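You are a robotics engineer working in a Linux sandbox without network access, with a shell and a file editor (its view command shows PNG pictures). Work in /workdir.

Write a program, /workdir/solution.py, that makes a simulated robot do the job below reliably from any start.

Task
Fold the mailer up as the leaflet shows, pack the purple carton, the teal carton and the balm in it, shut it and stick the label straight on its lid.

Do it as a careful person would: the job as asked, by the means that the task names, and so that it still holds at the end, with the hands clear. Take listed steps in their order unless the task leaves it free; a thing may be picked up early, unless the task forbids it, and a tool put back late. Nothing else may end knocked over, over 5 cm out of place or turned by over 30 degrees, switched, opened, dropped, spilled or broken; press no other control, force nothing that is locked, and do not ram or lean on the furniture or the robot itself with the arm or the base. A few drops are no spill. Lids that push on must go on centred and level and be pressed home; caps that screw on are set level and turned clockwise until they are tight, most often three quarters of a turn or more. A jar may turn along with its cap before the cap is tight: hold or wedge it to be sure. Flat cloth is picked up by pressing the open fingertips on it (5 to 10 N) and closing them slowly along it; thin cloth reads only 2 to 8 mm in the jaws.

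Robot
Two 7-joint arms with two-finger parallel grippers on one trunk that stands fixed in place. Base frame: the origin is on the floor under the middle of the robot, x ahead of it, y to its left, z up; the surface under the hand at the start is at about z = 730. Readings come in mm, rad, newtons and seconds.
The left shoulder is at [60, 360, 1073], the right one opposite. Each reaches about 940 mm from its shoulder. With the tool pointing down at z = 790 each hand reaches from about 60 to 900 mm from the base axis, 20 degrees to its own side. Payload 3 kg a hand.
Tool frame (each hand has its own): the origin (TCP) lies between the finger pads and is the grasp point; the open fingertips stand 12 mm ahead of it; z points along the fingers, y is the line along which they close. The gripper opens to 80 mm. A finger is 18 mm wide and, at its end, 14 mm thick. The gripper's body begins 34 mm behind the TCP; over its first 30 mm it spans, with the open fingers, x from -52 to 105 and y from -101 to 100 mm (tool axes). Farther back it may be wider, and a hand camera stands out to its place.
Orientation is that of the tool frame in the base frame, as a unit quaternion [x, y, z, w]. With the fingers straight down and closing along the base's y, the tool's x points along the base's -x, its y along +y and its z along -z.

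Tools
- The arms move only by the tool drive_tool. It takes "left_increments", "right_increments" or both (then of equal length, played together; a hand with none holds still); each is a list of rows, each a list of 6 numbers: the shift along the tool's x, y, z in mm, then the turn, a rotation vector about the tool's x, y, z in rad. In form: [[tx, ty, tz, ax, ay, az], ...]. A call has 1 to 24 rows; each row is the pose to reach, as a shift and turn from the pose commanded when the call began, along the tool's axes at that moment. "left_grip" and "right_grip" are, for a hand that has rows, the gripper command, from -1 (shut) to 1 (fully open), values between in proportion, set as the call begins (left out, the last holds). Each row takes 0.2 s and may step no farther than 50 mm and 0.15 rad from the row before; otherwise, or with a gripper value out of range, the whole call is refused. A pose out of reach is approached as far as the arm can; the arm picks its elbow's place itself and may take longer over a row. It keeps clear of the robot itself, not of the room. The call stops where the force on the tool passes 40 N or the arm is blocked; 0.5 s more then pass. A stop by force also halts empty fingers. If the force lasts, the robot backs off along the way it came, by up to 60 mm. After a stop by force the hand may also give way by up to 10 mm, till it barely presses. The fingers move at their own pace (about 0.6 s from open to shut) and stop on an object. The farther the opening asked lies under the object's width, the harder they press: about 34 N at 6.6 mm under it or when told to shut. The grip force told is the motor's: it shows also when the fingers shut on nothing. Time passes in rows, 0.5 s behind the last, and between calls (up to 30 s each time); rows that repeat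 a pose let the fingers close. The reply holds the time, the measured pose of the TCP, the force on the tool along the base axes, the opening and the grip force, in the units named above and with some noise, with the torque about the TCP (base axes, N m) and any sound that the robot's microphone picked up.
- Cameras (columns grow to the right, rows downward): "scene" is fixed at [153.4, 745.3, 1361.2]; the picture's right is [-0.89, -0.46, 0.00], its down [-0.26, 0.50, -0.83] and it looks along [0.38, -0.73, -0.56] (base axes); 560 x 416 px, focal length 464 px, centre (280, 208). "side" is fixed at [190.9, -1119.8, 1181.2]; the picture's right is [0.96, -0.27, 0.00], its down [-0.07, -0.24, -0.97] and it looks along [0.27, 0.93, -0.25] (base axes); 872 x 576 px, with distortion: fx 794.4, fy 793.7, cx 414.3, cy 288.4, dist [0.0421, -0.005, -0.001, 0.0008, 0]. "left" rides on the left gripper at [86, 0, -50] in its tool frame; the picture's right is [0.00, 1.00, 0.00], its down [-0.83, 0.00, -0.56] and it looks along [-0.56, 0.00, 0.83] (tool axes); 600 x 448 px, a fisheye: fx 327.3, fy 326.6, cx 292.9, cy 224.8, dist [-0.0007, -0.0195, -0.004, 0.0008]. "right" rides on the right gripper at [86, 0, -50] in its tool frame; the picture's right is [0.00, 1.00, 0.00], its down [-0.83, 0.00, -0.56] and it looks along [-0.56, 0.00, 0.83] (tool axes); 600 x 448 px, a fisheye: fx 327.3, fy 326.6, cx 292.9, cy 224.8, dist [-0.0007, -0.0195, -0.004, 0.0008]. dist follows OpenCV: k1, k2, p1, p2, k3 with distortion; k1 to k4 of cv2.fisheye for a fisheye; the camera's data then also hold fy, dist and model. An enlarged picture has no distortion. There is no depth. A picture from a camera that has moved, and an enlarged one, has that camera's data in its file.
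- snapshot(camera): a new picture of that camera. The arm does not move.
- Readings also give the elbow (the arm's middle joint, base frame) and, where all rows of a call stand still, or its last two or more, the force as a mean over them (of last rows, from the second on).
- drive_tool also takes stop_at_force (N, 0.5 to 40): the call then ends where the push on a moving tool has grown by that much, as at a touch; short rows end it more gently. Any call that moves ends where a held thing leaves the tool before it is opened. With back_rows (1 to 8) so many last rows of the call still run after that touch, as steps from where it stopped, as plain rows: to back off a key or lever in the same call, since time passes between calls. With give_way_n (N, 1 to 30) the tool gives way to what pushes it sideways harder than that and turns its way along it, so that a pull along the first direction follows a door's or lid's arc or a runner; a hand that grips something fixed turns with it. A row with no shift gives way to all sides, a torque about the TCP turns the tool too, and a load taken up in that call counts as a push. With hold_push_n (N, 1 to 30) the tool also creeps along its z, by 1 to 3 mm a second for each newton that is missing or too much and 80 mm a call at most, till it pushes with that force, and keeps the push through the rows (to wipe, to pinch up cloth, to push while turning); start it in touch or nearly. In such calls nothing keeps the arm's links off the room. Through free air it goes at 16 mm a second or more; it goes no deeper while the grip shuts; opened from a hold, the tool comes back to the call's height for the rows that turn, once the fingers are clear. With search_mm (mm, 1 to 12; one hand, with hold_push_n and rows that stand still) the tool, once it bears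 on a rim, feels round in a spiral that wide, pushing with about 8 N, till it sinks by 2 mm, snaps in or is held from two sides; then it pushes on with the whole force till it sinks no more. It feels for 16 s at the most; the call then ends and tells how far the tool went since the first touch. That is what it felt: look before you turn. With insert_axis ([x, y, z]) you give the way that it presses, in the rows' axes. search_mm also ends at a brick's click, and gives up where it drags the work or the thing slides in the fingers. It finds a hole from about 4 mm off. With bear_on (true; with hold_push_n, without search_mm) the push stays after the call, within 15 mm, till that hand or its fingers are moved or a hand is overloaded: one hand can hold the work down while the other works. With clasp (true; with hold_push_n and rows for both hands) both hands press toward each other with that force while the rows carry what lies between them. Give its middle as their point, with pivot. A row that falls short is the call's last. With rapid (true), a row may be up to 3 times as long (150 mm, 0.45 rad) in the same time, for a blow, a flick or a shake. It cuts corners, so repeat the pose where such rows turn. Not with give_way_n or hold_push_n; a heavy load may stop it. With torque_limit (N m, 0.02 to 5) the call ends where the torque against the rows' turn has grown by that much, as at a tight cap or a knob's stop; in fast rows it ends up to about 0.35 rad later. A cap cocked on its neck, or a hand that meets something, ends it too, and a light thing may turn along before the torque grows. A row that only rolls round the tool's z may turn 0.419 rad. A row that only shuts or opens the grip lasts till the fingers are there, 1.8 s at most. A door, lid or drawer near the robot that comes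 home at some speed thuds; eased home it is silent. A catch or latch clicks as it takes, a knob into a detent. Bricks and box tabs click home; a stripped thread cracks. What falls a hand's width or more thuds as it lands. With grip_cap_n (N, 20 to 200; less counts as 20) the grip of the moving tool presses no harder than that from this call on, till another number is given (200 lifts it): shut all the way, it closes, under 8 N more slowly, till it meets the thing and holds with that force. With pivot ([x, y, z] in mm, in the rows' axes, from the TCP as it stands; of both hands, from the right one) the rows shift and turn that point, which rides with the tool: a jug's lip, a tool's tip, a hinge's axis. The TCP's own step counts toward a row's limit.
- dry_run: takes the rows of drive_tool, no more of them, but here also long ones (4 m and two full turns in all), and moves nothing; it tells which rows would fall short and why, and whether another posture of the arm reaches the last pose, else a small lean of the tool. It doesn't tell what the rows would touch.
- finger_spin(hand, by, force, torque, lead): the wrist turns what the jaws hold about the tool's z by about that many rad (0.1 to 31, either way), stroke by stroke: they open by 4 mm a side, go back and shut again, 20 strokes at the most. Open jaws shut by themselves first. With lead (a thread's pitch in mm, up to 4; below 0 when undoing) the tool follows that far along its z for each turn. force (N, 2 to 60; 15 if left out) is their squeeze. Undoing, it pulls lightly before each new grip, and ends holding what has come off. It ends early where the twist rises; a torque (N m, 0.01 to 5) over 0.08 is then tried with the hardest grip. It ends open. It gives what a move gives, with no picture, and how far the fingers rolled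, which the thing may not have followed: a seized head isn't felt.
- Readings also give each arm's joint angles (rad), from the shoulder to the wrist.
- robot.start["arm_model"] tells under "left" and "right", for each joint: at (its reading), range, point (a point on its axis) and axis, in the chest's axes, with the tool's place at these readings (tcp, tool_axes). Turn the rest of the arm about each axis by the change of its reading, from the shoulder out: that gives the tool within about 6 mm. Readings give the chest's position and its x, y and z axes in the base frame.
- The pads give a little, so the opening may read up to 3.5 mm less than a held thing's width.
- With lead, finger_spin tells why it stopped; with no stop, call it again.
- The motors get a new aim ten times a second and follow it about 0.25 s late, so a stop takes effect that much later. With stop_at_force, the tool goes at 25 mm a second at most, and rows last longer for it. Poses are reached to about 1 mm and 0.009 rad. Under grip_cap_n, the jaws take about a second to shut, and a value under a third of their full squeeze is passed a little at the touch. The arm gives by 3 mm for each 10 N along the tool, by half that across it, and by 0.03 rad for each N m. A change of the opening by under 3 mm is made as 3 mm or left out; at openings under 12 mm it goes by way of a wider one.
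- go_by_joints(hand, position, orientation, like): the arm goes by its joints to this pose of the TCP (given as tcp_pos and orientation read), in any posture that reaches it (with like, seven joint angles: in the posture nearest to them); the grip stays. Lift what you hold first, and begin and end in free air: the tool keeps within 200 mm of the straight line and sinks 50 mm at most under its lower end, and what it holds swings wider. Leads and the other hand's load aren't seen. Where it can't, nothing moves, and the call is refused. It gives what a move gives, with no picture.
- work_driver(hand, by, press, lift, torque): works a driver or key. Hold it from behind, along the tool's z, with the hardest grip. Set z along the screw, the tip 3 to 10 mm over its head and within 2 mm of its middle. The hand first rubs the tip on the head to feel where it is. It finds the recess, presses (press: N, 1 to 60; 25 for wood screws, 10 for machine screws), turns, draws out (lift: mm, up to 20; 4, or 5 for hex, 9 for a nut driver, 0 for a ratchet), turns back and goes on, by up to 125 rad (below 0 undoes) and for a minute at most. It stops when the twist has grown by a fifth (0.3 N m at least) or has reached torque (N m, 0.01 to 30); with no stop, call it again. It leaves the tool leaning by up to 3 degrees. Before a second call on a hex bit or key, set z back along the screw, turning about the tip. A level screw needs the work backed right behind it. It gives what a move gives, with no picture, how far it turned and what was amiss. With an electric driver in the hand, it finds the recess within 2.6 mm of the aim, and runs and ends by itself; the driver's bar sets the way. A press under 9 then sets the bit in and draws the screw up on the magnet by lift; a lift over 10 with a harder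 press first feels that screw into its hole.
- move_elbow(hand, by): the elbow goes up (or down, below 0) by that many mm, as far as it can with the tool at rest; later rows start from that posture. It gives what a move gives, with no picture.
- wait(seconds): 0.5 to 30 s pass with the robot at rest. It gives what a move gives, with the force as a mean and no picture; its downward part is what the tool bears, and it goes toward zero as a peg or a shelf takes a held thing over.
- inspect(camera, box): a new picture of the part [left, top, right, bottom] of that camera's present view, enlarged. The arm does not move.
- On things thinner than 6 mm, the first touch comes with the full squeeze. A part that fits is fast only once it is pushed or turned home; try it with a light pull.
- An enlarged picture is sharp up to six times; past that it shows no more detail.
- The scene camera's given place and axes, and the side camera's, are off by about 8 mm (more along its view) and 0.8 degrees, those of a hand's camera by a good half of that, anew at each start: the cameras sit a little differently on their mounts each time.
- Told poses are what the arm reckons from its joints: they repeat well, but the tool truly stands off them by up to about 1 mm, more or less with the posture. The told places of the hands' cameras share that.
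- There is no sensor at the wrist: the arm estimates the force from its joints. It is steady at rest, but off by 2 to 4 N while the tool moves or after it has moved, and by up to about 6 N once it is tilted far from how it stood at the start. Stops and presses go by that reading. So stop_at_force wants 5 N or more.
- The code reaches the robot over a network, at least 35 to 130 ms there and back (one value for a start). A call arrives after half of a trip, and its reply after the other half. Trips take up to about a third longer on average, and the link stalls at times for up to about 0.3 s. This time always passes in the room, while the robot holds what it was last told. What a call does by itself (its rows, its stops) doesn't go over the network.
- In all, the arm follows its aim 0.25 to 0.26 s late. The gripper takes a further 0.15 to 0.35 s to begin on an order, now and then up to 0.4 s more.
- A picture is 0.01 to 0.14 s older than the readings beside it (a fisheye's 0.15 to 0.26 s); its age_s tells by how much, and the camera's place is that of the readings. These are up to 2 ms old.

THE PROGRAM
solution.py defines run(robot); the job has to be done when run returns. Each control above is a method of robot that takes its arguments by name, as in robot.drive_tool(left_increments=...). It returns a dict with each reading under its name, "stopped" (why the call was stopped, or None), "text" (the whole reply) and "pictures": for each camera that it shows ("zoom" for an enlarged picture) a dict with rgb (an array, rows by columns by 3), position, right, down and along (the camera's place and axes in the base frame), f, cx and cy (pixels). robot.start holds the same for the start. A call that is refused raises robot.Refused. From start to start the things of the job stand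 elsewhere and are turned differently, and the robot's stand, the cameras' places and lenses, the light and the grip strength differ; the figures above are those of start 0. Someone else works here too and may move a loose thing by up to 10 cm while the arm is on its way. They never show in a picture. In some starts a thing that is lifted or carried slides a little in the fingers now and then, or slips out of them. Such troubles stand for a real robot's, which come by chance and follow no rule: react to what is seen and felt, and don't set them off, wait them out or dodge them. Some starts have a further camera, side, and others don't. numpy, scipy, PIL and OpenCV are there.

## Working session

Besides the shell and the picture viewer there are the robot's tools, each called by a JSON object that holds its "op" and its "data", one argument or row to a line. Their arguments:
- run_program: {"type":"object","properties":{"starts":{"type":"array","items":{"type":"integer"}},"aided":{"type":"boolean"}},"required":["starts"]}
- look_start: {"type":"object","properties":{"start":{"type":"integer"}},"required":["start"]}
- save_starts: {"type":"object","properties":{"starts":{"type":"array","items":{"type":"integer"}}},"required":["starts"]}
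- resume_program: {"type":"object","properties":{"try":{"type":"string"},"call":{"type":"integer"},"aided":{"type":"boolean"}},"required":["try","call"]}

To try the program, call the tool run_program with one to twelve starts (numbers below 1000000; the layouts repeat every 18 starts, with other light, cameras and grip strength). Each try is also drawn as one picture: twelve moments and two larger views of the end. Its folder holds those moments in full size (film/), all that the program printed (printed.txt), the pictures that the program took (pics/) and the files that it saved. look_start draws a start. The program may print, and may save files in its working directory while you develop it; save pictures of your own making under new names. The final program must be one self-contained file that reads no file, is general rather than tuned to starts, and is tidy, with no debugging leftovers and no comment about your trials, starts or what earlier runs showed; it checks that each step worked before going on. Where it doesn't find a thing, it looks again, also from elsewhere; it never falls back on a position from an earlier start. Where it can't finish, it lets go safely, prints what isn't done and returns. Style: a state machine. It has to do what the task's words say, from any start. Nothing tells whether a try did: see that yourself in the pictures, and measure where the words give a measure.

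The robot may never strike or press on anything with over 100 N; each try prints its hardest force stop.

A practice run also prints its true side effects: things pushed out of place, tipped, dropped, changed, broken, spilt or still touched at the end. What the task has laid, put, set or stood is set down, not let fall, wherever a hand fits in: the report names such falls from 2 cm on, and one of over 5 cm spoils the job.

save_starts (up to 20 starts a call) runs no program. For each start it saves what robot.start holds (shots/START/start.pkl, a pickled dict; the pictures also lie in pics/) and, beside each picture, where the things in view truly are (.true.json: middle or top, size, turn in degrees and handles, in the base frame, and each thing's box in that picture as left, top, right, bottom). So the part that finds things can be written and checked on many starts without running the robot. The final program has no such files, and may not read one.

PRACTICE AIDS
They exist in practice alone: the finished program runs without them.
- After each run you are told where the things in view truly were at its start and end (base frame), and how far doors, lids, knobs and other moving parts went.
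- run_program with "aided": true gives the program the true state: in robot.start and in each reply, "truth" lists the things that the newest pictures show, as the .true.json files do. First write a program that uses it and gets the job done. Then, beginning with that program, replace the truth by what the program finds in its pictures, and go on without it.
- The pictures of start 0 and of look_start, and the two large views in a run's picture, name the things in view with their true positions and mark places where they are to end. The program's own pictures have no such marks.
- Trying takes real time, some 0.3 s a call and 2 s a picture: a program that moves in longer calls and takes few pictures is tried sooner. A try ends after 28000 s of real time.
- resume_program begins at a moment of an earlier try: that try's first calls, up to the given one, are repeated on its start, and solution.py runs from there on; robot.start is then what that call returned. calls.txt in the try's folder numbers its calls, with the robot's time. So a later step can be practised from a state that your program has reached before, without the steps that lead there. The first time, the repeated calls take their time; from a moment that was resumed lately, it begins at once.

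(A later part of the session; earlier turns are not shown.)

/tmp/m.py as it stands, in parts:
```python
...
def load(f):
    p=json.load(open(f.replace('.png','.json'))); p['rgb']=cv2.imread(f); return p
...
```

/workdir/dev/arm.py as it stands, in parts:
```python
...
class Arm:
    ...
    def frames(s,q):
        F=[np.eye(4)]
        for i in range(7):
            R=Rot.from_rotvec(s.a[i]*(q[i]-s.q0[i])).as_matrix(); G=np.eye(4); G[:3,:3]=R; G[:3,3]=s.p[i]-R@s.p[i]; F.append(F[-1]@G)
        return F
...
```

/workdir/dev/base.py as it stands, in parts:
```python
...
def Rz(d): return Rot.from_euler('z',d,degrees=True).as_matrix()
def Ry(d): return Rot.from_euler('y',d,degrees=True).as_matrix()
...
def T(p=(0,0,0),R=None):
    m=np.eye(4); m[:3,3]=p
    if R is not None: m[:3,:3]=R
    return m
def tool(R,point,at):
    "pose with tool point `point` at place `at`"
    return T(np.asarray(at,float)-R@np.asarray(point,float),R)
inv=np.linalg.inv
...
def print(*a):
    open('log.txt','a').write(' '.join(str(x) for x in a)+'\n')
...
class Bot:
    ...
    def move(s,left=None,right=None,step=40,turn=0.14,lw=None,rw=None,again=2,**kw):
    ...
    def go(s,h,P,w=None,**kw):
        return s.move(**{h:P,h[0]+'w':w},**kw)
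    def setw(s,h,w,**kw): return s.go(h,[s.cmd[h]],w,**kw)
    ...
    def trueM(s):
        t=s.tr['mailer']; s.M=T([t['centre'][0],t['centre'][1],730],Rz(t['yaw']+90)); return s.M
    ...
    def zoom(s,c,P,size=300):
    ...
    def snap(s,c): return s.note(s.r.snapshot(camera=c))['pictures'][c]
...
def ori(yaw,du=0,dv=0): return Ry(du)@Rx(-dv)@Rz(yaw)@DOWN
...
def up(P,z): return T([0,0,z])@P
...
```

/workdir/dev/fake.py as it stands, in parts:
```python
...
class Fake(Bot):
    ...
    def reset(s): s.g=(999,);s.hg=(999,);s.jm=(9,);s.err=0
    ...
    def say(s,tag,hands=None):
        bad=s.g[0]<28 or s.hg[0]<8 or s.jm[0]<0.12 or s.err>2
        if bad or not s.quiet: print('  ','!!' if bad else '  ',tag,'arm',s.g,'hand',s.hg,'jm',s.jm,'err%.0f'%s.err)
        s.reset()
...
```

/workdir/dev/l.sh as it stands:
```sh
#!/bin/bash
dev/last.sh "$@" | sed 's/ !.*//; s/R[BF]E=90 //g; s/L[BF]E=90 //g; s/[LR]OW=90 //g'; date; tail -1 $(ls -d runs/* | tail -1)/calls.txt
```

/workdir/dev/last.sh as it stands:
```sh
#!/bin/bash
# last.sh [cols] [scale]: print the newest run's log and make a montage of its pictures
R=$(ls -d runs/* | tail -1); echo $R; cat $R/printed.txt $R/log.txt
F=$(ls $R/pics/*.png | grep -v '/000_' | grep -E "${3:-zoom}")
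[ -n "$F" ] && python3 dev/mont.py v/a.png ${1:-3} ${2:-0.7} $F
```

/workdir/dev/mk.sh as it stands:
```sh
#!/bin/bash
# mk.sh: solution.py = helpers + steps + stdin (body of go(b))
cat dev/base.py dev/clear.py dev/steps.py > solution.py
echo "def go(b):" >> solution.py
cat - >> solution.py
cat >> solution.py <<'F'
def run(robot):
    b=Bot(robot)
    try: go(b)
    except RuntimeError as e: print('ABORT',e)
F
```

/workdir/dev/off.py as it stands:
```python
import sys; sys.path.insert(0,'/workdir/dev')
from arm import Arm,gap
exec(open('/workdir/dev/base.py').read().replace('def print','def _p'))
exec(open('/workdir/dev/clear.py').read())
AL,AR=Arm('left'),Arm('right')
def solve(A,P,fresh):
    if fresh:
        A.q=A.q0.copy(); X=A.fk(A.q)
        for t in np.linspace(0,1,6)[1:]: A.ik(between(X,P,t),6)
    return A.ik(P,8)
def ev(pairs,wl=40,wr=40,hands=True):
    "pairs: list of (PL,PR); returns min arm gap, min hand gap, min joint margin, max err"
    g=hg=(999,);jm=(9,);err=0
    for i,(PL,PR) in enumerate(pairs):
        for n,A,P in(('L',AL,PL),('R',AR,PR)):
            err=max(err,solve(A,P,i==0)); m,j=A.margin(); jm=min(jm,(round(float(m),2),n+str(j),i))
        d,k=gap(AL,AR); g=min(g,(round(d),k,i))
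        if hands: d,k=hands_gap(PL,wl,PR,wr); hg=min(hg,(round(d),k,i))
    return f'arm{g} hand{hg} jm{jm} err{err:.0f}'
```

View /workdir/v/a.png

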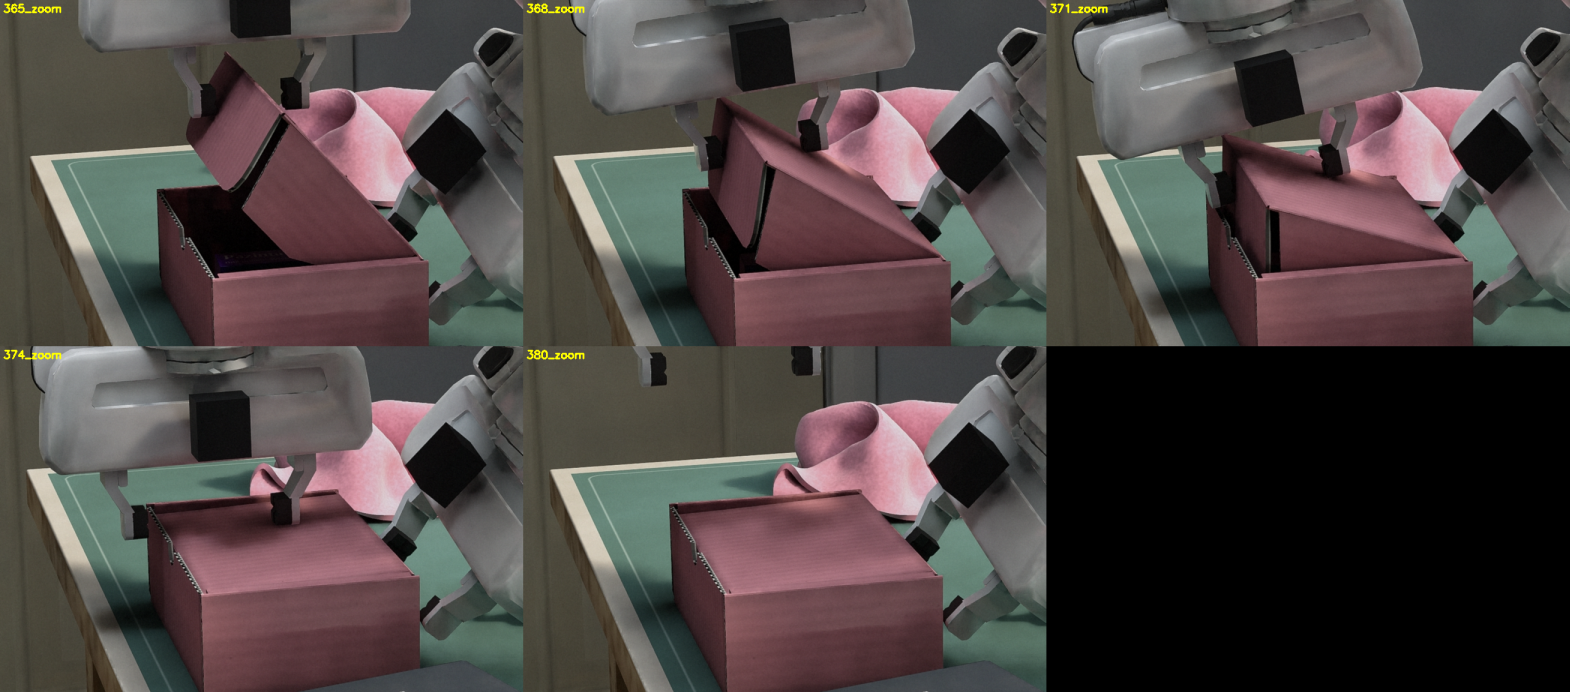

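```bash
cd /workdir && python3 - <<'E'
import json,glob
for i in range(18):
    for f in glob.glob(f'shots/{i}/pics/*.true.json'):
        d=json.load(open(f))['things']
        o=[t for t in d if t['name'].startswith('label')]
        if len(o)==2:
            if i==0: print(o)
            print(i,[(t['centre'],t.get('yaw'),t.get('size')) for t in o]); break
E
dev/mk.sh <<'E'
    b.snap('side'); M=b.trueM(); sh=lambda *d:T(M[:3,:3]@d); B=b.cmd['right']
    b.move(left=[up(b.cmd['left'],60),T([450,420,1050],ori(-45))],right=[sh(15,0,5)@B,sh(25,-60,45)@B])
    b.go('right',[sh(25,-190,110)@B,M@T([90,-270,220],ori(130)),M@T([30,-300,230],ori(60)),T([440,-187,930],ori(0))])
    b.snap('right'); b.zoom('side',list((inv(M)@[420,-187,790,1])[:3]),220)
    b.go('right',[T([380,-187,880],ori(0))]); b.snap('right'); print(b.tr['label'],b.tr['label feeder'])
    b.zoom('scene',list((inv(M)@[420,-187,790,1])[:3]),220)
E
```

```text
[{'name': 'label', 'centre': [410.0, -187.0, 805.0], 'size': [60.0, 90.0, 0.0], 'yaw': -76.0, 'tilt': 0, 'foot_top_z': [804.0, 806.0], 'box': [344, 373, 427, 401]}, {'name': 'label feeder', 'centre': [447.0, -178.0, 767.0], 'size': [120.0, 118.0, 75.0], 'yaw': -76.0, 'tilt': 0, 'foot_top_z': [730.0, 805.0], 'box': [354, 362, 473, 458]}]
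0 [([410.0, -187.0, 805.0], -76.0, [60.0, 90.0, 0.0]), ([447.0, -178.0, 767.0], -76.0, [120.0, 118.0, 75.0])]
1 [([369.0, -285.0, 805.0], -120.0, [60.0, 90.0, 0.0]), ([402.0, -305.0, 767.0], -120.0, [120.0, 118.0, 75.0])]
2 [([453.0, -208.0, 805.0], -58.0, [60.0, 90.0, 0.0]), ([486.0, -188.0, 767.0], -58.0, [120.0, 118.0, 75.0])]
3 [([420.0, -307.0, 805.0], -84.0, [60.0, 90.0, 0.0]), ([457.0, -303.0, 767.0], -84.0, [120.0, 118.0, 75.0])]
4 [([395.0, -142.0, 805.0], -112.0, [60.0, 90.0, 0.0]), ([430.0, -157.0, 767.0], -112.0, [120.0, 118.0, 75.0])]
7 [([449.0, -166.0, 805.0], -117.0, [60.0, 90.0, 0.0]), ([483.0, -183.0, 767.0], -117.0, [120.0, 118.0, 75.0])]
9 [([354.0, -116.0, 805.0], -94.0, [60.0, 90.0, 0.0]), ([392.0, -119.0, 767.0], -94.0, [120.0, 118.0, 75.0])]
11 [([354.0, -224.0, 805.0], -71.0, [60.0, 90.0, 0.0]), ([389.0, -211.0, 767.0], -71.0, [120.0, 118.0, 75.0])]
12 [([419.0, -147.0, 805.0], -108.0, [60.0, 90.0, 0.0]), ([455.0, -159.0, 767.0], -108.0, [120.0, 118.0, 75.0])]
13 [([372.0, -163.0, 805.0], -82.0, [60.0, 90.0, 0.0]), ([410.0, -158.0, 767.0], -82.0, [120.0, 118.0, 75.0])]
14 [([331.0, -57.0, 805.0], -100.0, [60.0, 90.0, 0.0]), ([369.0, -64.0, 767.0], -100.0, [120.0, 118.0, 75.0])]
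15 [([411.0, -248.0, 805.0], -93.0, [60.0, 90.0, 0.0]), ([449.0, -250.0, 767.0], -93.0, [120.0, 118.0, 75.0])]
16 [([527.0, -254.0, 805.0], -77.0, [60.0, 90.0, 0.0]), ([565.0, -246.0, 767.0], -77.0, [120.0, 118.0, 75.0])]
17 [([383.0, -168.0, 805.0], -62.0, [60.0, 90.0, 0.0]), ([417.0, -150.0, 767.0], -62.0, [120.0, 118.0, 75.0])]
```

{"op": "resume_program", "data": {
  "try": "069_start0",
  "call": 315,
  "aided": true
}}

```text
start 0: the program ran to its end; ended at 521 s after 11 calls; force stops 0; side effects: none; picture: runs/070_start0/film.png
truly, at the start (base frame, mm): mailer middle [529.0, 147.0, 731.0], turned -106.0 degrees; purple carton middle [774.0, -134.0, 749.0], turned -12.0 degrees; mailer inside top [533.0, 146.0, 733.0], turned -106.0 degrees; teal carton middle [760.0, -189.0, 749.0], turned -15.0 degrees; balm middle [746.0, -244.0, 747.0], turned -18.0 degrees; label middle [410.0, -187.0, 805.0], turned -76.0 degrees; label feeder middle [447.0, -178.0, 767.0], turned -76.0 degrees; swatch stick middle [624.0, -368.0, 748.0], turned 89.0 degrees; swatch stick middle [658.0, -368.0, 748.0], turned 90.0 degrees; mailer front wall middle [440.0, 173.0, 731.0], turned to 0.0 degrees (shut 90.0, open 0.0); swatch stick middle [691.0, -368.0, 748.0], turned 91.0 degrees; mailer back wall middle [618.0, 121.0, 731.0], turned to -0.0 degrees (shut 90.0, open 0.0); mailer left outer wall middle [565.0, 272.0, 731.0], turned to 0.0 degrees (shut 90.0, open 0.0); mailer right outer wall middle [492.0, 23.0, 731.0], turned to 0.0 degrees (shut 90.0, open 0.0); mailer left front ear middle [475.0, 291.0, 731.0], turned to -0.0 degrees (shut 90.0, open 0.0); mailer right front ear middle [406.0, 56.0, 731.0], turned to -0.0 degrees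 (shut 90.0, open 0.0)
truly, at the end (base frame, mm): mailer middle [449.0, 160.0, 731.0], turned -90.0 degrees; purple carton middle [453.0, 209.0, 746.0], turned -3.0 degrees; teal carton middle [452.0, 161.0, 746.0], turned 1.0 degrees; balm middle [453.0, 114.0, 744.0], turned 1.0 degrees; label middle [410.0, -187.0, 805.0], turned -76.0 degrees; label feeder middle [447.0, -178.0, 767.0], turned -76.0 degrees; mailer right wall top middle [449.0, 65.0, 795.0], turned to 84.8 degrees (shut 90.0, open 0.0); mailer right outer wall middle [449.0, 62.0, 763.0], turned to 89.6 degrees (shut 90.0, open 0.0); mailer right inner wall middle [449.0, 69.0, 764.0], turned to 94.5 degrees (shut 90.0, open 0.0); mailer right lid wing middle [449.0, 75.0, 769.0], turned to 95.3 degrees (shut 90.0, open 0.0); mailer left wall top middle [449.0, 255.0, 795.0], turned to 81.0 degrees (shut 90.0, open 0.0); swatch stick middle [624.0, -368.0, 748.0], turned 89.0 degrees; mailer left outer wall middle [449.0, 259.0, 763.0], turned to 89.6 degrees (shut 90.0, open 0.0); mailer left lid wing middle [449.0, 247.0, 769.0], turned to 89.7 degrees (shut 90.0, open 0.0); mailer left inner wall middle [449.0, 252.0, 765.0], turned to 98.3 degrees (shut 90.0, open 0.0); pink towel middle [608.0, 485.0, 753.0], its own corners [[664.0, 573.0, 733.0], [552.0, 499.0, 732.0], [489.0, 439.0, 733.0], [775.0, 494.0, 733.0]], 30% lying open
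truly, parts that move: mailer front wall turns from 90 (shut) to 0 (open) degrees: 0 at the start, 0 to 89.4 on the way, 89.4 at the end; mailer back wall turns from 90 (shut) to 0 (open) degrees: -0 at the start, -0 to 91.1 on the way, 91 at the end; mailer left outer wall turns from 90 (shut) to 0 (open) degrees: 0 at the start, 0 to 89.6 on the way, 89.6 at the end; mailer right outer wall turns from 90 (shut) to 0 (open) degrees: 0 at the start, 0 to 89.6 on the way, 89.6 at the end; mailer left front ear turns from 90 (shut) to 0 (open) degrees: -0 at the start, -0 to -0 on the way, -0 at the end; mailer right front ear turns from 90 (shut) to 0 (open) degrees: -0 at the start, -0 to 89.5 on the way, 89.5 at the end; mailer tuck flap turns from 90 (shut) to 0 (open) degrees: 100.8 at the start, 85.6 to 113.7 on the way, 88.4 at the end; mailer lid turns from 90 (shut) to 0 (open) degrees: 1 at the start, 1 to 91.2 on the way, 91.2 at the end
```

```bash
cd /workdir && ls runs/070_start0/pics | tail -20; dev/l.sh 2 1.0 'zoom|right' ; tail -12 runs/070_start0/calls.txt
```

```text
381_zoom.json
381_zoom.png
382_side.json
382_side.png
386_right.json
386_right.png
387_side.json
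387_side.png
388_zoom.json
388_zoom.png
390_right.json
390_right.png
391_scene.json
391_scene.png
392_zoom.json
392_zoom.png
runs/070_start0
{'name': 'label', 'centre': [410.0, -187.0, 805.0], 'size': [60.0, 90.0, 0.0], 'yaw': -76.0, 'tilt': 0, 'foot_top_z': [804.0, 806.0]} {'name': 'label feeder', 'centre': [447.0, -178.0, 767.0], 'size': [120.0, 118.0, 75.0], 'yaw': -76.0, 'tilt': 0, 'foot_top_z': [730.0, 805.0]}
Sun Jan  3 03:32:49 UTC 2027
326 520.8 s inspect
315 509.1 s inspect
316 509.1 s snapshot
317 512.3 s drive_tool
318 517.6 s drive_tool
319 519.4 s drive_tool
320 519.5 s snapshot
321 519.5 s snapshot
322 519.6 s inspect
323 520.6 s drive_tool
324 520.7 s snapshot
325 520.7 s snapshot
326 520.8 s inspect
```

```bash
cd /workdir && P=runs/070_start0/pics; python3 dev/mont.py v/a.png 2 1.1 $P/386_right.png $P/390_right.png $P/388_zoom.png $P/392_zoom.png; cat dev/mont.py
```

```text
import cv2,numpy as np,sys
def mont(files,cols,out,scale=1.0,labels=None):
    ims=[cv2.imread(f) if isinstance(f,str) else f for f in files]
    h=max(i.shape[0] for i in ims);w=max(i.shape[1] for i in ims)
    rows=(len(ims)+cols-1)//cols
    M=np.zeros((rows*h,cols*w,3),np.uint8)
    for k,i in enumerate(ims):
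        y,x=k//cols*h,k%cols*w
        M[y:y+i.shape[0],x:x+i.shape[1]]=i
        if labels: cv2.putText(M,str(labels[k]),(x+5,y+20),0,0.6,(0,255,255),2)
    if scale!=1: M=cv2.resize(M,None,fx=scale,fy=scale,interpolation=cv2.INTER_AREA if scale<1 else cv2.INTER_CUBIC)
    cv2.imwrite(out,M)
if __name__=='__main__':
    mont(sys.argv[4:],int(sys.argv[2]),sys.argv[1],float(sys.argv[3]),[f.split('/')[-1][:-4] if 'shots' not in f else f.split('/')[1] for f in sys.argv[4:]])
```

View /workdir/v/a.png

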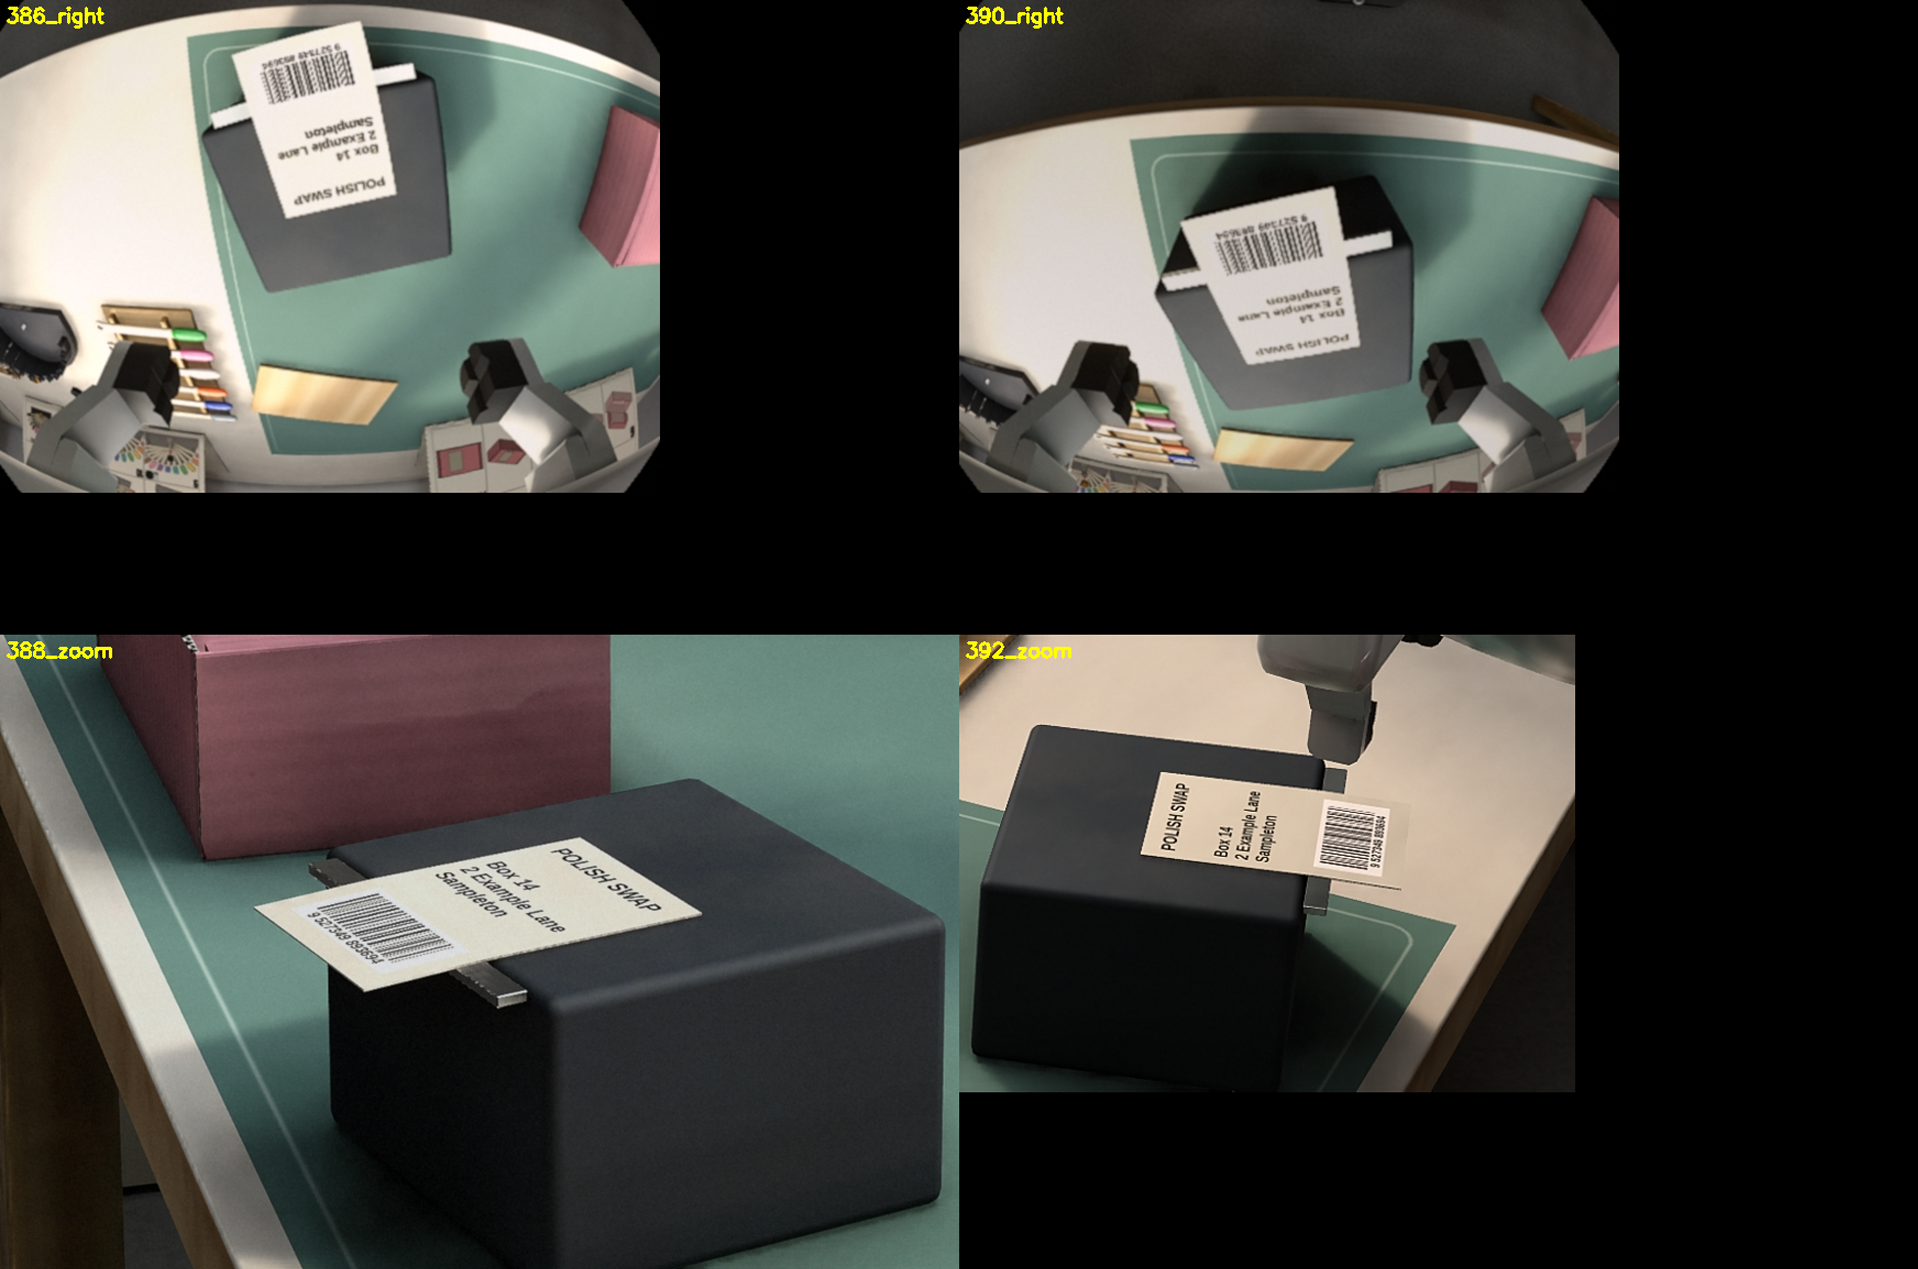

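```bash
cd /workdir && cat >> dev/steps.py <<'E'
def label_grip(tau=40,rho=20,depth=14):
    R=Ry(tau-90)@ori(-90,0,rho)
    return tool(R,[9*(rho>0)*0+0,0,12],[-45+depth,0,0])
E
cat > /tmp/t.py <<'E'
exec(open('/workdir/dev/fake.py').read())
LAB=[(410,-187,-76),(369,-285,-120),(453,-208,-58),(420,-307,-84),(395,-142,-112),(449,-166,-117),(354,-116,-94),(354,-224,-71),(419,-147,-108),(372,-163,-82),(331,-57,-100),(411,-248,-93),(527,-254,-77),(383,-168,-62),(320,-230,-60)]
np.set_printoptions(formatter={'float_kind':lambda x:'%.2f'%x})
for tau,rho in ((40,20),(45,20),(55,15)):
  print('tau',tau,'rho',rho)
  for x,y,a in LAB:
    b=Fake(T([450,160,730]),False); b.go('right',T([560,-520,1050],ori(0))); 
    b.go('left',T([450,150,1000],ori(-90))); b.reset()
    G=T([x,y,805],Rz(a+90))@label_grip(tau,rho)
    b.go('left',[up(G,110),G]); q=AL.q.copy(); w=AL.frames(q)[5]@np.append(AL.p[4],1)
    b.go('left',[up(G,80),up(T([450,140,800])@label_grip(tau,rho),80),T([450,140,800])@label_grip(tau,rho)])
    b.say(f'{x,y,a} {q} w{w[:3].round()}')
  print(AL.q)
E
python3 /tmp/t.py
```

```text
tau 40 rho 20
   !! (410, -187, -76) [0.92 0.64 0.28 2.00 -1.79 0.85 1.15] w[260.00 -112.00 991.00] arm (267, (6, 4)) hand (262, 'body/body') jm (0.0, 'l5') err29
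   !! (369, -285, -120) [0.54 0.81 0.62 1.88 -2.54 0.51 0.97] w[318.00 -115.00 982.00] arm (287, (8, 6)) hand (226, 'body/body') jm (0.0, 'l5') err29
   !! (453, -208, -58) [1.09 0.78 0.11 1.71 -1.39 0.97 1.03] w[282.00 -176.00 985.00] arm (236, (6, 4)) hand (220, 'body/body') jm (0.0, 'l5') err29
   !! (420, -307, -84) [1.10 0.84 0.12 1.62 -1.67 0.71 0.92] w[278.00 -196.00 979.00] arm (230, (6, 4)) hand (170, 'body/body') jm (0.0, 'l5') err29
   !! (395, -142, -112) [-1.10 -1.15 2.12 2.46 -0.22 -0.58 -0.13] w[288.00 77.00 916.00] arm (295, (5, 4)) hand (318, 'body/body') jm (0.0, 'l4') err313
   !! (449, -166, -117) [0.13 0.77 0.77 2.09 -2.79 0.51 1.02] w[388.00 -3.00 985.00] arm (359, (8, 6)) hand (276, 'body/body') jm (0.0, 'l5') err29
   !! (354, -116, -94) [-0.75 -1.23 2.01 2.53 -0.23 -0.52 0.32] w[216.00 47.00 940.00] arm (315, (4, 4)) hand (999,) jm (0.0, 'l4') err313
   !! (354, -224, -71) [1.10 0.69 0.24 1.90 -1.57 0.96 1.12] w[197.00 -161.00 990.00] arm (232, (5, 4)) hand (266, 'body/body') jm (0.0, 'l5') err29
   !! (419, -147, -108) [0.38 0.59 0.59 2.21 -2.63 0.62 1.23] w[329.00 -10.00 994.00] arm (365, (5, 4)) hand (302, 'body/body') jm (0.0, 'l5') err29
   !! (372, -163, -82) [0.85 0.56 0.37 2.16 -1.93 0.86 1.23] w[231.00 -79.00 994.00] arm (289, (6, 4)) hand (304, 'body/body') jm (0.0, 'l5') err29
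   !! (331, -57, -100) [-0.71 -1.23 2.07 2.75 -0.11 -0.58 0.18] w[203.00 127.00 933.00] arm (315, (4, 4)) hand (999,) jm (0.0, 'l4') err313
   !! (411, -248, -93) [0.86 0.71 0.31 1.90 -2.04 0.68 1.08] w[289.00 -127.00 987.00] arm (272, (6, 4)) hand (218, 'body/body') jm (0.0, 'l5') err29
   !! (527, -254, -77) [0.99 0.86 0.05 1.57 -1.64 0.65 0.89] w[372.00 -160.00 978.00] arm (216, (7, 8)) hand (164, 'body/body') jm (0.0, 'l5') err29
   !! (383, -168, -62) [1.03 0.65 0.25 1.98 -1.51 1.01 1.18] w[220.00 -134.00 992.00] arm (246, (6, 4)) hand (288, 'body/body') jm (0.0, 'l5') err29
   !! (320, -230, -60) [1.23 0.75 0.21 1.78 -1.33 1.11 1.12] w[154.00 -198.00 990.00] arm (204, (5, 4)) hand (284, 'body/body') jm (0.0, 'l5') err29
[0.26 0.22 0.29 2.75 -2.86 0.75 1.73]
tau 45 rho 20
   !! (410, -187, -76) [0.88 0.63 0.28 2.00 -1.75 0.76 1.13] w[275.00 -107.00 998.00] arm (257, (6, 4)) hand (260, 'body/body') jm (0.0, 'l5') err34
   !! (369, -285, -120) [0.51 0.84 0.64 1.85 -2.42 0.42 0.85] w[334.00 -115.00 983.00] arm (281, (8, 6)) hand (218, 'body/body') jm (0.0, 'l5') err34
   !! (453, -208, -58) [1.05 0.76 0.12 1.73 -1.35 0.89 1.02] w[295.00 -167.00 992.00] arm (231, (6, 4)) hand (222, 'body/body') jm (0.0, 'l5') err34
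   !! (420, -307, -84) [1.08 0.83 0.12 1.62 -1.59 0.63 0.87] w[292.00 -192.00 984.00] arm (223, (6, 4)) hand (164, 'body/body') jm (0.0, 'l5') err34
   !! (395, -142, -112) [0.24 0.62 0.72 2.24 -2.63 0.53 1.15] w[333.00 1.00 998.00] arm (371, (6, 4)) hand (311, 'body/body') jm (0.0, 'l5') err34
   !! (449, -166, -117) [0.79 0.73 0.20 2.29 0.13 -0.58 -1.44] w[277.00 19.00 887.00] arm (345, (5, 4)) hand (269, 'body/body') jm (0.0, 'l4') err280
   !! (354, -116, -94) [-0.83 -1.12 2.02 2.52 -0.33 -0.53 0.31] w[228.00 47.00 949.00] arm (318, (4, 4)) hand (999,) jm (0.0, 'l6') err286
   !! (354, -224, -71) [1.06 0.67 0.25 1.91 -1.54 0.88 1.11] w[212.00 -155.00 997.00] arm (226, (6, 4)) hand (262, 'body/body') jm (0.0, 'l5') err34
   !! (419, -147, -108) [0.30 0.63 0.65 2.18 -2.56 0.53 1.14] w[347.00 -9.00 998.00] arm (363, (6, 4)) hand (295, 'body/body') jm (0.0, 'l5') err34
   !! (372, -163, -82) [0.80 0.55 0.38 2.16 -1.90 0.76 1.21] w[248.00 -75.00 1001.00] arm (280, (6, 4)) hand (300, 'body/body') jm (0.0, 'l5') err34
   !! (331, -57, -100) [-0.80 -1.10 2.07 2.74 -0.18 -0.58 0.11] w[210.00 127.00 939.00] arm (318, (4, 4)) hand (999,) jm (0.0, 'l6') err286
   !! (411, -248, -93) [0.83 0.71 0.32 1.88 -1.98 0.59 1.02] w[305.00 -124.00 993.00] arm (261, (6, 4)) hand (212, 'body/body') jm (0.0, 'l5') err34
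   !! (527, -254, -77) [0.97 0.86 0.04 1.57 -1.55 0.56 0.83] w[384.00 -153.00 982.00] arm (210, (7, 8)) hand (166, 'body/body') jm (0.0, 'l5') err34
   !! (383, -168, -62) [0.99 0.62 0.27 1.99 -1.50 0.92 1.18] w[235.00 -126.00 1000.00] arm (238, (6, 4)) hand (287, 'body/body') jm (0.0, 'l5') err34
   !! (320, -230, -60) [1.19 0.72 0.22 1.81 -1.31 1.03 1.13] w[168.00 -190.00 997.00] arm (206, (6, 4)) hand (281, 'body/body') jm (0.0, 'l5') err34
[0.20 0.22 0.33 2.70 -2.86 0.62 1.76]
tau 55 rho 15
   !! (410, -187, -76) [0.88 0.61 0.24 1.98 -1.47 0.62 0.93] w[300.00 -104.00 1007.00] arm (230, (6, 4)) hand (252, 'body/body') jm (0.03, 'l5') err0
   !! (369, -285, -120) [0.77 0.75 0.32 1.80 -1.87 0.21 0.56] w[344.00 -122.00 989.00] arm (250, (6, 4)) hand (203, 'body/body') jm (0.04, 'l5') err0
   !! (453, -208, -58) [1.01 0.75 0.13 1.71 -1.13 0.79 0.87] w[319.00 -161.00 1005.00] arm (214, (6, 4)) hand (212, 'box/body') jm (0.03, 'l5') err0
   !! (420, -307, -84) [1.09 0.83 0.08 1.59 -1.20 0.55 0.60] w[306.00 -191.00 991.00] arm (198, (6, 4)) hand (151, 'body/body') jm (0.04, 'l5') err0
   !! (395, -142, -112) [0.30 0.60 0.63 2.18 -2.25 0.36 0.87] w[354.00 -5.00 1005.00] arm (333, (6, 4)) hand (294, 'body/body') jm (0.04, 'l5') err0
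   !! (449, -166, -117) [1.03 0.64 -0.07 2.27 0.03 -0.42 -1.17] w[300.00 11.00 924.00] arm (321, (5, 4)) hand (253, 'body/body') jm (0.0, 'l6') err130
   !! (354, -116, -94) [0.57 0.46 0.49 2.31 -1.98 0.52 1.10] w[279.00 -15.00 1015.00] arm (302, (6, 4)) hand (999,) jm (0.03, 'l5') err0
   !! (354, -224, -71) [1.03 0.66 0.24 1.89 -1.31 0.75 0.95] w[238.00 -152.00 1009.00] arm (196, (6, 4)) hand (251, 'body/body') jm (0.03, 'l5') err0
   !! (419, -147, -108) [0.37 0.61 0.55 2.12 -2.17 0.35 0.86] w[369.00 -13.00 1004.00] arm (327, (6, 4)) hand (280, 'body/body') jm (0.04, 'l5') err0
   !! (372, -163, -82) [0.80 0.54 0.34 2.13 -1.64 0.60 1.01] w[274.00 -74.00 1011.00] arm (247, (6, 4)) hand (288, 'body/body') jm (0.03, 'l5') err0
   !! (331, -57, -100) [-0.92 -0.85 2.05 2.70 -0.44 -0.58 0.10] w[226.00 105.00 965.00] arm (318, (4, 4)) hand (999,) jm (0.0, 'l6') err152
   !! (411, -248, -93) [0.90 0.69 0.21 1.85 -1.57 0.44 0.74] w[323.00 -124.00 998.00] arm (230, (6, 4)) hand (198, 'body/body') jm (0.04, 'l5') err0
   !! (527, -254, -77) [0.99 0.86 -0.00 1.55 -1.12 0.50 0.52] w[395.00 -151.00 987.00] arm (189, (7, 8)) hand (163, 'body/body') jm (0.04, 'l5') err0
   !! (383, -168, -62) [0.94 0.60 0.26 1.99 -1.29 0.78 1.04] w[262.00 -119.00 1012.00] arm (211, (6, 4)) hand (283, 'body/body') jm (0.03, 'l5') err0
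   !! (320, -230, -60) [1.12 0.70 0.24 1.81 -1.13 0.91 1.02] w[197.00 -185.00 1012.00] arm (180, (6, 4)) hand (271, 'body/body') jm (0.03, 'l5') err0
[0.06 0.25 0.43 2.59 -2.83 0.36 1.60]
```

```bash
cd /workdir && cat > /tmp/t.py <<'E'
exec(open('/workdir/dev/fake.py').read())
LAB=[(410,-187,-76),(369,-285,-120),(453,-208,-58),(420,-307,-84),(395,-142,-112),(449,-166,-117),(354,-116,-94),(354,-224,-71),(419,-147,-108),(372,-163,-82),(331,-57,-100),(411,-248,-93),(527,-254,-77),(383,-168,-62),(320,-230,-60),(330,-80,-120)]
np.set_printoptions(formatter={'float_kind':lambda x:'%.2f'%x})
for tau,rho in ((45,0),(45,-20),(55,-10)):
  print('tau',tau,'rho',rho)
  for x,y,a in LAB:
    b=Fake(T([450,160,730]),False); b.go('right',T([560,-520,1050],ori(0))); 
    b.go('left',T([450,100,1000],ori(-70))); b.go('left',T([450,0,950],Rz(40))@label_grip(tau,rho)); b.reset()
    G=T([x,y,805],Rz(a+90))@label_grip(tau,rho)
    b.go('left',[up(G,110),G]); q=AL.q.copy()
    b.say(f'{x,y,a} {q}')
  for c in ((450,140),(450,40),(450,200),(480,140)):
    b=Fake(T([450,160,730]),False); b.go('right',T([560,-520,1050],ori(0))); 
    b.go('left',T([450,100,1000],ori(-70))); b.go('left',T([450,0,950],Rz(40))@label_grip(tau,rho)); b.reset()
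    b.go('left',[up(T([*c,800])@label_grip(tau,rho),80),T([*c,800])@label_grip(tau,rho)]); b.say(f'place {c} {AL.q}')
E
python3 /tmp/t.py | sed 's/hand (.*) jm/jm/'
```

```text
tau 45 rho 0
      (410, -187, -76) [1.05 0.69 0.19 1.83 -1.22 0.98 0.77] arm (214, (6, 4)) jm (0.91, 'l4') err0
      (369, -285, -120) [0.93 0.71 0.28 1.85 -1.80 0.58 0.60] arm (231, (6, 4)) jm (0.86, 'l4') err0
      (453, -208, -58) [1.15 0.90 0.06 1.44 -0.90 1.18 0.70] arm (190, (6, 5)) jm (0.83, 'l2') err0
      (420, -307, -84) [1.23 0.93 0.03 1.40 -1.06 0.95 0.50] arm (193, (5, 4)) jm (0.8, 'l2') err0
      (395, -142, -112) [0.65 0.51 0.41 2.22 -2.00 0.65 0.85] arm (255, (6, 4)) jm (0.71, 'l4') err0
      (449, -166, -117) [0.58 0.60 0.39 2.07 -2.09 0.54 0.75] arm (257, (6, 4)) jm (0.77, 'l5') err0
      (354, -116, -94) [0.82 0.47 0.39 2.27 -1.63 0.84 0.93] arm (249, (6, 4)) jm (0.69, 'l4') err0
      (354, -224, -71) [1.19 0.77 0.18 1.68 -1.06 1.12 0.79] arm (195, (6, 4)) jm (0.92, 'l4') err0
      (419, -147, -108) [0.69 0.54 0.36 2.16 -1.92 0.65 0.82] arm (254, (6, 4)) jm (0.77, 'l4') err0
      (372, -163, -82) [0.99 0.60 0.28 2.01 -1.35 0.95 0.85] arm (225, (6, 4)) jm (0.87, 'l4') err0
      (331, -57, -100) [0.68 0.35 0.49 2.49 -1.82 0.79 1.04] arm (259, (6, 4)) jm (0.45, 'l4') err0
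      (411, -248, -93) [1.06 0.74 0.17 1.77 -1.38 0.82 0.64] arm (213, (6, 4)) jm (0.9, 'l4') err0
      (527, -254, -77) [1.11 0.96 -0.03 1.36 -1.02 0.91 0.45] arm (174, (7, 8)) jm (0.77, 'l2') err0
      (383, -168, -62) [1.10 0.72 0.20 1.77 -1.03 1.15 0.87] arm (204, (6, 4)) jm (0.94, 'l4') err0
      (320, -230, -60) [1.27 0.85 0.16 1.52 -0.89 1.28 0.85] arm (172, (5, 4)) jm (0.88, 'l2') err0
      (330, -80, -120) [0.54 0.36 0.55 2.50 -2.23 0.65 1.03] arm (261, (6, 4)) jm (0.47, 'l4') err0
      place (450, 140) [0.30 0.23 0.33 2.67 -2.28 0.64 1.23] arm (301, (6, 4)) jm (0.3, 'l4') err0
      place (450, 40) [0.45 0.34 0.37 2.49 -1.99 0.70 1.07] arm (296, (6, 4)) jm (0.47, 'l4') err0
      place (450, 200) [0.24 0.17 0.24 2.75 -2.49 0.62 1.33] arm (291, (6, 4)) jm (0.23, 'l4') err0
      place (480, 140) [0.25 0.27 0.31 2.60 -2.30 0.62 1.19] arm (293, (6, 4)) jm (0.37, 'l4') err0
tau 45 rho -20
      (410, -187, -76) [1.18 0.86 0.11 1.51 -0.87 1.34 0.54] arm (194, (5, 4)) jm (0.87, 'l2') err0
      (369, -285, -120) [1.16 0.77 0.16 1.72 -1.37 0.91 0.36] arm (207, (6, 4)) jm (0.96, 'l2') err0
      (453, -208, -58) [1.24 1.23 -0.08 0.83 -0.56 1.66 0.45] arm (154, (6, 6)) jm (0.5, 'l2') err0
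      (420, -307, -84) [1.37 1.25 -0.12 0.82 -0.68 1.44 0.22] arm (173, (5, 4)) jm (0.48, 'l2') err0
      (395, -142, -112) [0.90 0.55 0.30 2.12 -1.51 0.93 0.59] arm (237, (6, 4)) jm (0.84, 'l4') err0
      (449, -166, -117) [0.87 0.61 0.23 2.01 -1.60 0.83 0.50] arm (243, (6, 4)) jm (0.95, 'l4') err0
      (354, -116, -94) [1.00 0.57 0.31 2.08 -1.20 1.13 0.69] arm (228, (6, 4)) jm (0.9, 'l4') err0
      (354, -224, -71) [1.30 0.98 0.08 1.28 -0.74 1.49 0.57] arm (164, (5, 4)) jm (0.75, 'l2') err0
      (419, -147, -108) [0.92 0.59 0.25 2.04 -1.45 0.95 0.56] arm (238, (6, 4)) jm (0.92, 'l4') err0
      (372, -163, -82) [1.13 0.74 0.20 1.75 -0.98 1.27 0.62] arm (208, (5, 4)) jm (0.99, 'l2') err0
      (331, -57, -100) [0.87 0.44 0.41 2.34 -1.35 1.06 0.78] arm (242, (6, 4)) jm (0.62, 'l4') err0
      (411, -248, -93) [1.22 0.88 0.08 1.48 -1.00 1.18 0.40] arm (190, (5, 4)) jm (0.85, 'l2') err0
      (527, -254, -77) [1.23 1.32 -0.18 0.71 -0.63 1.44 0.15] arm (132, (6, 8)) jm (0.41, 'l2') err0
      (383, -168, -62) [1.19 0.91 0.12 1.41 -0.71 1.49 0.66] arm (184, (5, 4)) jm (0.82, 'l2') err0
      (320, -230, -60) [1.36 1.11 0.05 1.03 -0.58 1.68 0.63] arm (155, (5, 4)) jm (0.62, 'l2') err0
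      (330, -80, -120) [0.78 0.40 0.46 2.43 -1.69 0.92 0.74] arm (244, (6, 4)) jm (0.52, 'l4') err0
      place (450, 140) [0.45 0.29 0.32 2.60 -1.68 0.87 0.87] arm (289, (6, 4)) jm (0.35, 'l4') err0
      place (450, 40) [0.65 0.41 0.30 2.38 -1.46 0.95 0.77] arm (282, (6, 4)) jm (0.59, 'l4') err0
      place (450, 200) [0.34 0.22 0.29 2.71 -1.84 0.82 0.93] arm (283, (6, 5)) jm (0.24, 'l4') err0
      place (480, 140) [0.44 0.32 0.27 2.54 -1.71 0.85 0.83] arm (292, (6, 4)) jm (0.42, 'l4') err0
tau 55 rho -10
      (410, -187, -76) [1.04 0.73 0.18 1.71 -0.90 1.05 0.51] arm (195, (6, 4)) jm (1.0, 'l2') err0
      (369, -285, -120) [1.05 0.72 0.18 1.78 -1.27 0.65 0.19] arm (189, (6, 4)) jm (0.98, 'l4') err0
      (453, -208, -58) [1.11 0.96 0.07 1.28 -0.65 1.29 0.51] arm (153, (6, 5)) jm (0.77, 'l2') err0
      (420, -307, -84) [1.24 1.02 0.03 1.19 -0.74 1.12 0.24] arm (154, (6, 5)) jm (0.71, 'l2') err0
      (395, -142, -112) [0.78 0.51 0.31 2.16 -1.50 0.65 0.45] arm (237, (6, 4)) jm (0.79, 'l4') err0
      (449, -166, -117) [0.77 0.58 0.23 2.03 -1.51 0.55 0.31] arm (244, (6, 4)) jm (0.9, 'l4') err0
      (354, -116, -94) [0.86 0.49 0.35 2.19 -1.24 0.84 0.61] arm (223, (6, 4)) jm (0.79, 'l4') err0
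      (354, -224, -71) [1.16 0.81 0.18 1.55 -0.79 1.19 0.58] arm (174, (6, 4)) jm (0.92, 'l2') err0
      (419, -147, -108) [0.80 0.54 0.27 2.10 -1.42 0.66 0.42] arm (237, (6, 4)) jm (0.86, 'l4') err0
      (372, -163, -82) [0.99 0.63 0.26 1.91 -1.01 0.98 0.58] arm (192, (6, 4)) jm (0.99, 'l4') err0
      (331, -57, -100) [0.72 0.36 0.44 2.42 -1.41 0.75 0.69] arm (244, (6, 4)) jm (0.53, 'l4') err0
      (411, -248, -93) [1.09 0.78 0.14 1.64 -0.99 0.92 0.33] arm (187, (6, 4)) jm (0.95, 'l2') err0
      (527, -254, -77) [1.11 1.06 -0.03 1.13 -0.69 1.11 0.18] arm (135, (6, 8)) jm (0.67, 'l2') err0
      (383, -168, -62) [1.06 0.75 0.20 1.67 -0.77 1.19 0.66] arm (189, (6, 5)) jm (0.98, 'l2') err0
      (320, -230, -60) [1.22 0.88 0.17 1.41 -0.66 1.33 0.69] arm (164, (6, 4)) jm (0.85, 'l2') err0
      (330, -80, -120) [0.63 0.36 0.47 2.44 -1.74 0.61 0.62] arm (247, (6, 4)) jm (0.49, 'l4') err0
      place (450, 140) [0.31 0.23 0.30 2.62 -1.80 0.56 0.79] arm (292, (6, 4)) jm (0.32, 'l4') err0
      place (450, 40) [0.51 0.35 0.30 2.43 -1.53 0.65 0.67] arm (284, (6, 4)) jm (0.52, 'l4') err0
      place (450, 200) [0.21 0.17 0.25 2.70 -2.00 0.50 0.87] arm (286, (6, 4)) jm (0.23, 'l4') err0
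      place (480, 140) [0.30 0.27 0.26 2.55 -1.81 0.54 0.74] arm (295, (6, 4)) jm (0.39, 'l4') err0
```

```bash
cd /workdir && dev/mk.sh <<'E'
    b.snap('side'); M=b.trueM(); t=b.tr['label']; Lb=T(t['centre'],Rz(t['yaw']+90)); G=Lb@label_grip(45,0)
    Z=lambda P,s=200:b.zoom('side',list((inv(M)@[*P,1])[:3]),s)
    b.go('right',[T([420,-260,980],ori(0)),T([560,-520,1050],ori(0))])
    b.go('left',[T([450,100,1000],ori(-70)),T([450,0,950],Rz(40))@label_grip(45,0),up(G@T([0,0,-40]),50),G@T([0,0,-40])],40); b.snap('left'); print(b.last['left_joint angles'],b.last['left_elbow'])
    b.go('left',G,step=10); b.say('at'); Z([400,-187,810]); b.snap('left')
    b.setw('left',0,grip_cap_n=20); b.say('shut'); Z([400,-187,810]); print(b.tr['label'])
    for z in (8,20,40,70):
        b.go('left',up(G,z),step=5); b.say(f'up {z}'); Z([400,-187,820]); print(b.tr['label'])
    b.snap('left')
E
```

```text
(no output)
```

{"op": "resume_program", "data": {
  "try": "070_start0",
  "call": 326,
  "aided": true
}}

```text
start 0: the program ran to its end; ended at 541 s after 19 calls; force stops 0; side effects: swap label is still touched; picture: runs/071_start0/film.png
truly, at the start (base frame, mm): mailer middle [529.0, 147.0, 731.0], turned -106.0 degrees; purple carton middle [774.0, -134.0, 749.0], turned -12.0 degrees; mailer inside top [533.0, 146.0, 733.0], turned -106.0 degrees; teal carton middle [760.0, -189.0, 749.0], turned -15.0 degrees; balm middle [746.0, -244.0, 747.0], turned -18.0 degrees; label middle [410.0, -187.0, 805.0], turned -76.0 degrees; label feeder middle [447.0, -178.0, 767.0], turned -76.0 degrees; swatch stick middle [624.0, -368.0, 748.0], turned 89.0 degrees; swatch stick middle [658.0, -368.0, 748.0], turned 90.0 degrees; mailer front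 wall middle [440.0, 173.0, 731.0], turned to 0.0 degrees (shut 90.0, open 0.0); swatch stick middle [691.0, -368.0, 748.0], turned 91.0 degrees; mailer back wall middle [618.0, 121.0, 731.0], turned to -0.0 degrees (shut 90.0, open 0.0); mailer left outer wall middle [565.0, 272.0, 731.0], turned to 0.0 degrees (shut 90.0, open 0.0); mailer right outer wall middle [492.0, 23.0, 731.0], turned to 0.0 degrees (shut 90.0, open 0.0); mailer left front ear middle [475.0, 291.0, 731.0], turned to -0.0 degrees (shut 90.0, open 0.0); mailer right front ear middle [406.0, 56.0, 731.0], turned to -0.0 degrees (shut 90.0, open 0.0)
truly, at the end (base frame, mm): mailer middle [449.0, 160.0, 731.0], turned -90.0 degrees; label middle [398.0, -190.0, 852.0], turned -76.0 degrees; label feeder middle [447.0, -178.0, 767.0], turned -76.0 degrees; mailer right wall top middle [449.0, 65.0, 795.0], turned to 84.8 degrees (shut 90.0, open 0.0); mailer right outer wall middle [449.0, 62.0, 763.0], turned to 89.6 degrees (shut 90.0, open 0.0); mailer right inner wall middle [449.0, 69.0, 764.0], turned to 94.5 degrees (shut 90.0, open 0.0); mailer right lid wing middle [449.0, 75.0, 769.0], turned to 95.3 degrees (shut 90.0, open 0.0); swatch stick middle [624.0, -368.0, 748.0], turned 89.0 degrees; fan stand middle [675.0, -585.0, 762.0], turned -90.0 degrees; swatch stick middle [658.0, -368.0, 748.0], turned 90.0 degrees; swatch stick middle [691.0, -368.0, 748.0], turned 91.0 degrees; mailer lid middle [449.0, 160.0, 792.0], turned to 91.2 degrees (shut 90.0, open 0.0); mailer front wall middle [387.0, 160.0, 763.0], turned to 89.4 degrees (shut 90.0, open 0.0); stick rest middle [710.0, -370.0, 737.0], turned -90.0 degrees; binding post middle [785.0, -495.0, 764.0], turned -90.0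 degrees; swatch stick middle [729.0, -368.0, 748.0], turned 89.0 degrees
truly, parts that move: mailer front wall turns from 90 (shut) to 0 (open) degrees: 0 at the start, 0 to 89.4 on the way, 89.4 at the end; mailer back wall turns from 90 (shut) to 0 (open) degrees: -0 at the start, -0 to 91 on the way, 91 at the end; mailer left outer wall turns from 90 (shut) to 0 (open) degrees: 0 at the start, 0 to 89.6 on the way, 89.6 at the end; mailer right outer wall turns from 90 (shut) to 0 (open) degrees: 0 at the start, 0 to 89.6 on the way, 89.6 at the end; mailer left front ear turns from 90 (shut) to 0 (open) degrees: -0 at the start, -0 to -0 on the way, -0 at the end; mailer right front ear turns from 90 (shut) to 0 (open) degrees: -0 at the start, -0 to -0 on the way, -0 at the end; mailer lid turns from 90 (shut) to 0 (open) degrees: 91.2 at the start, 91.2 to 91.2 on the way, 91.2 at the end; mailer right inner wall turns from 90 (shut) to 0 (open) degrees: 94.5 at the start, 94.5 to 94.5 on the way, 94.5 at the end
```

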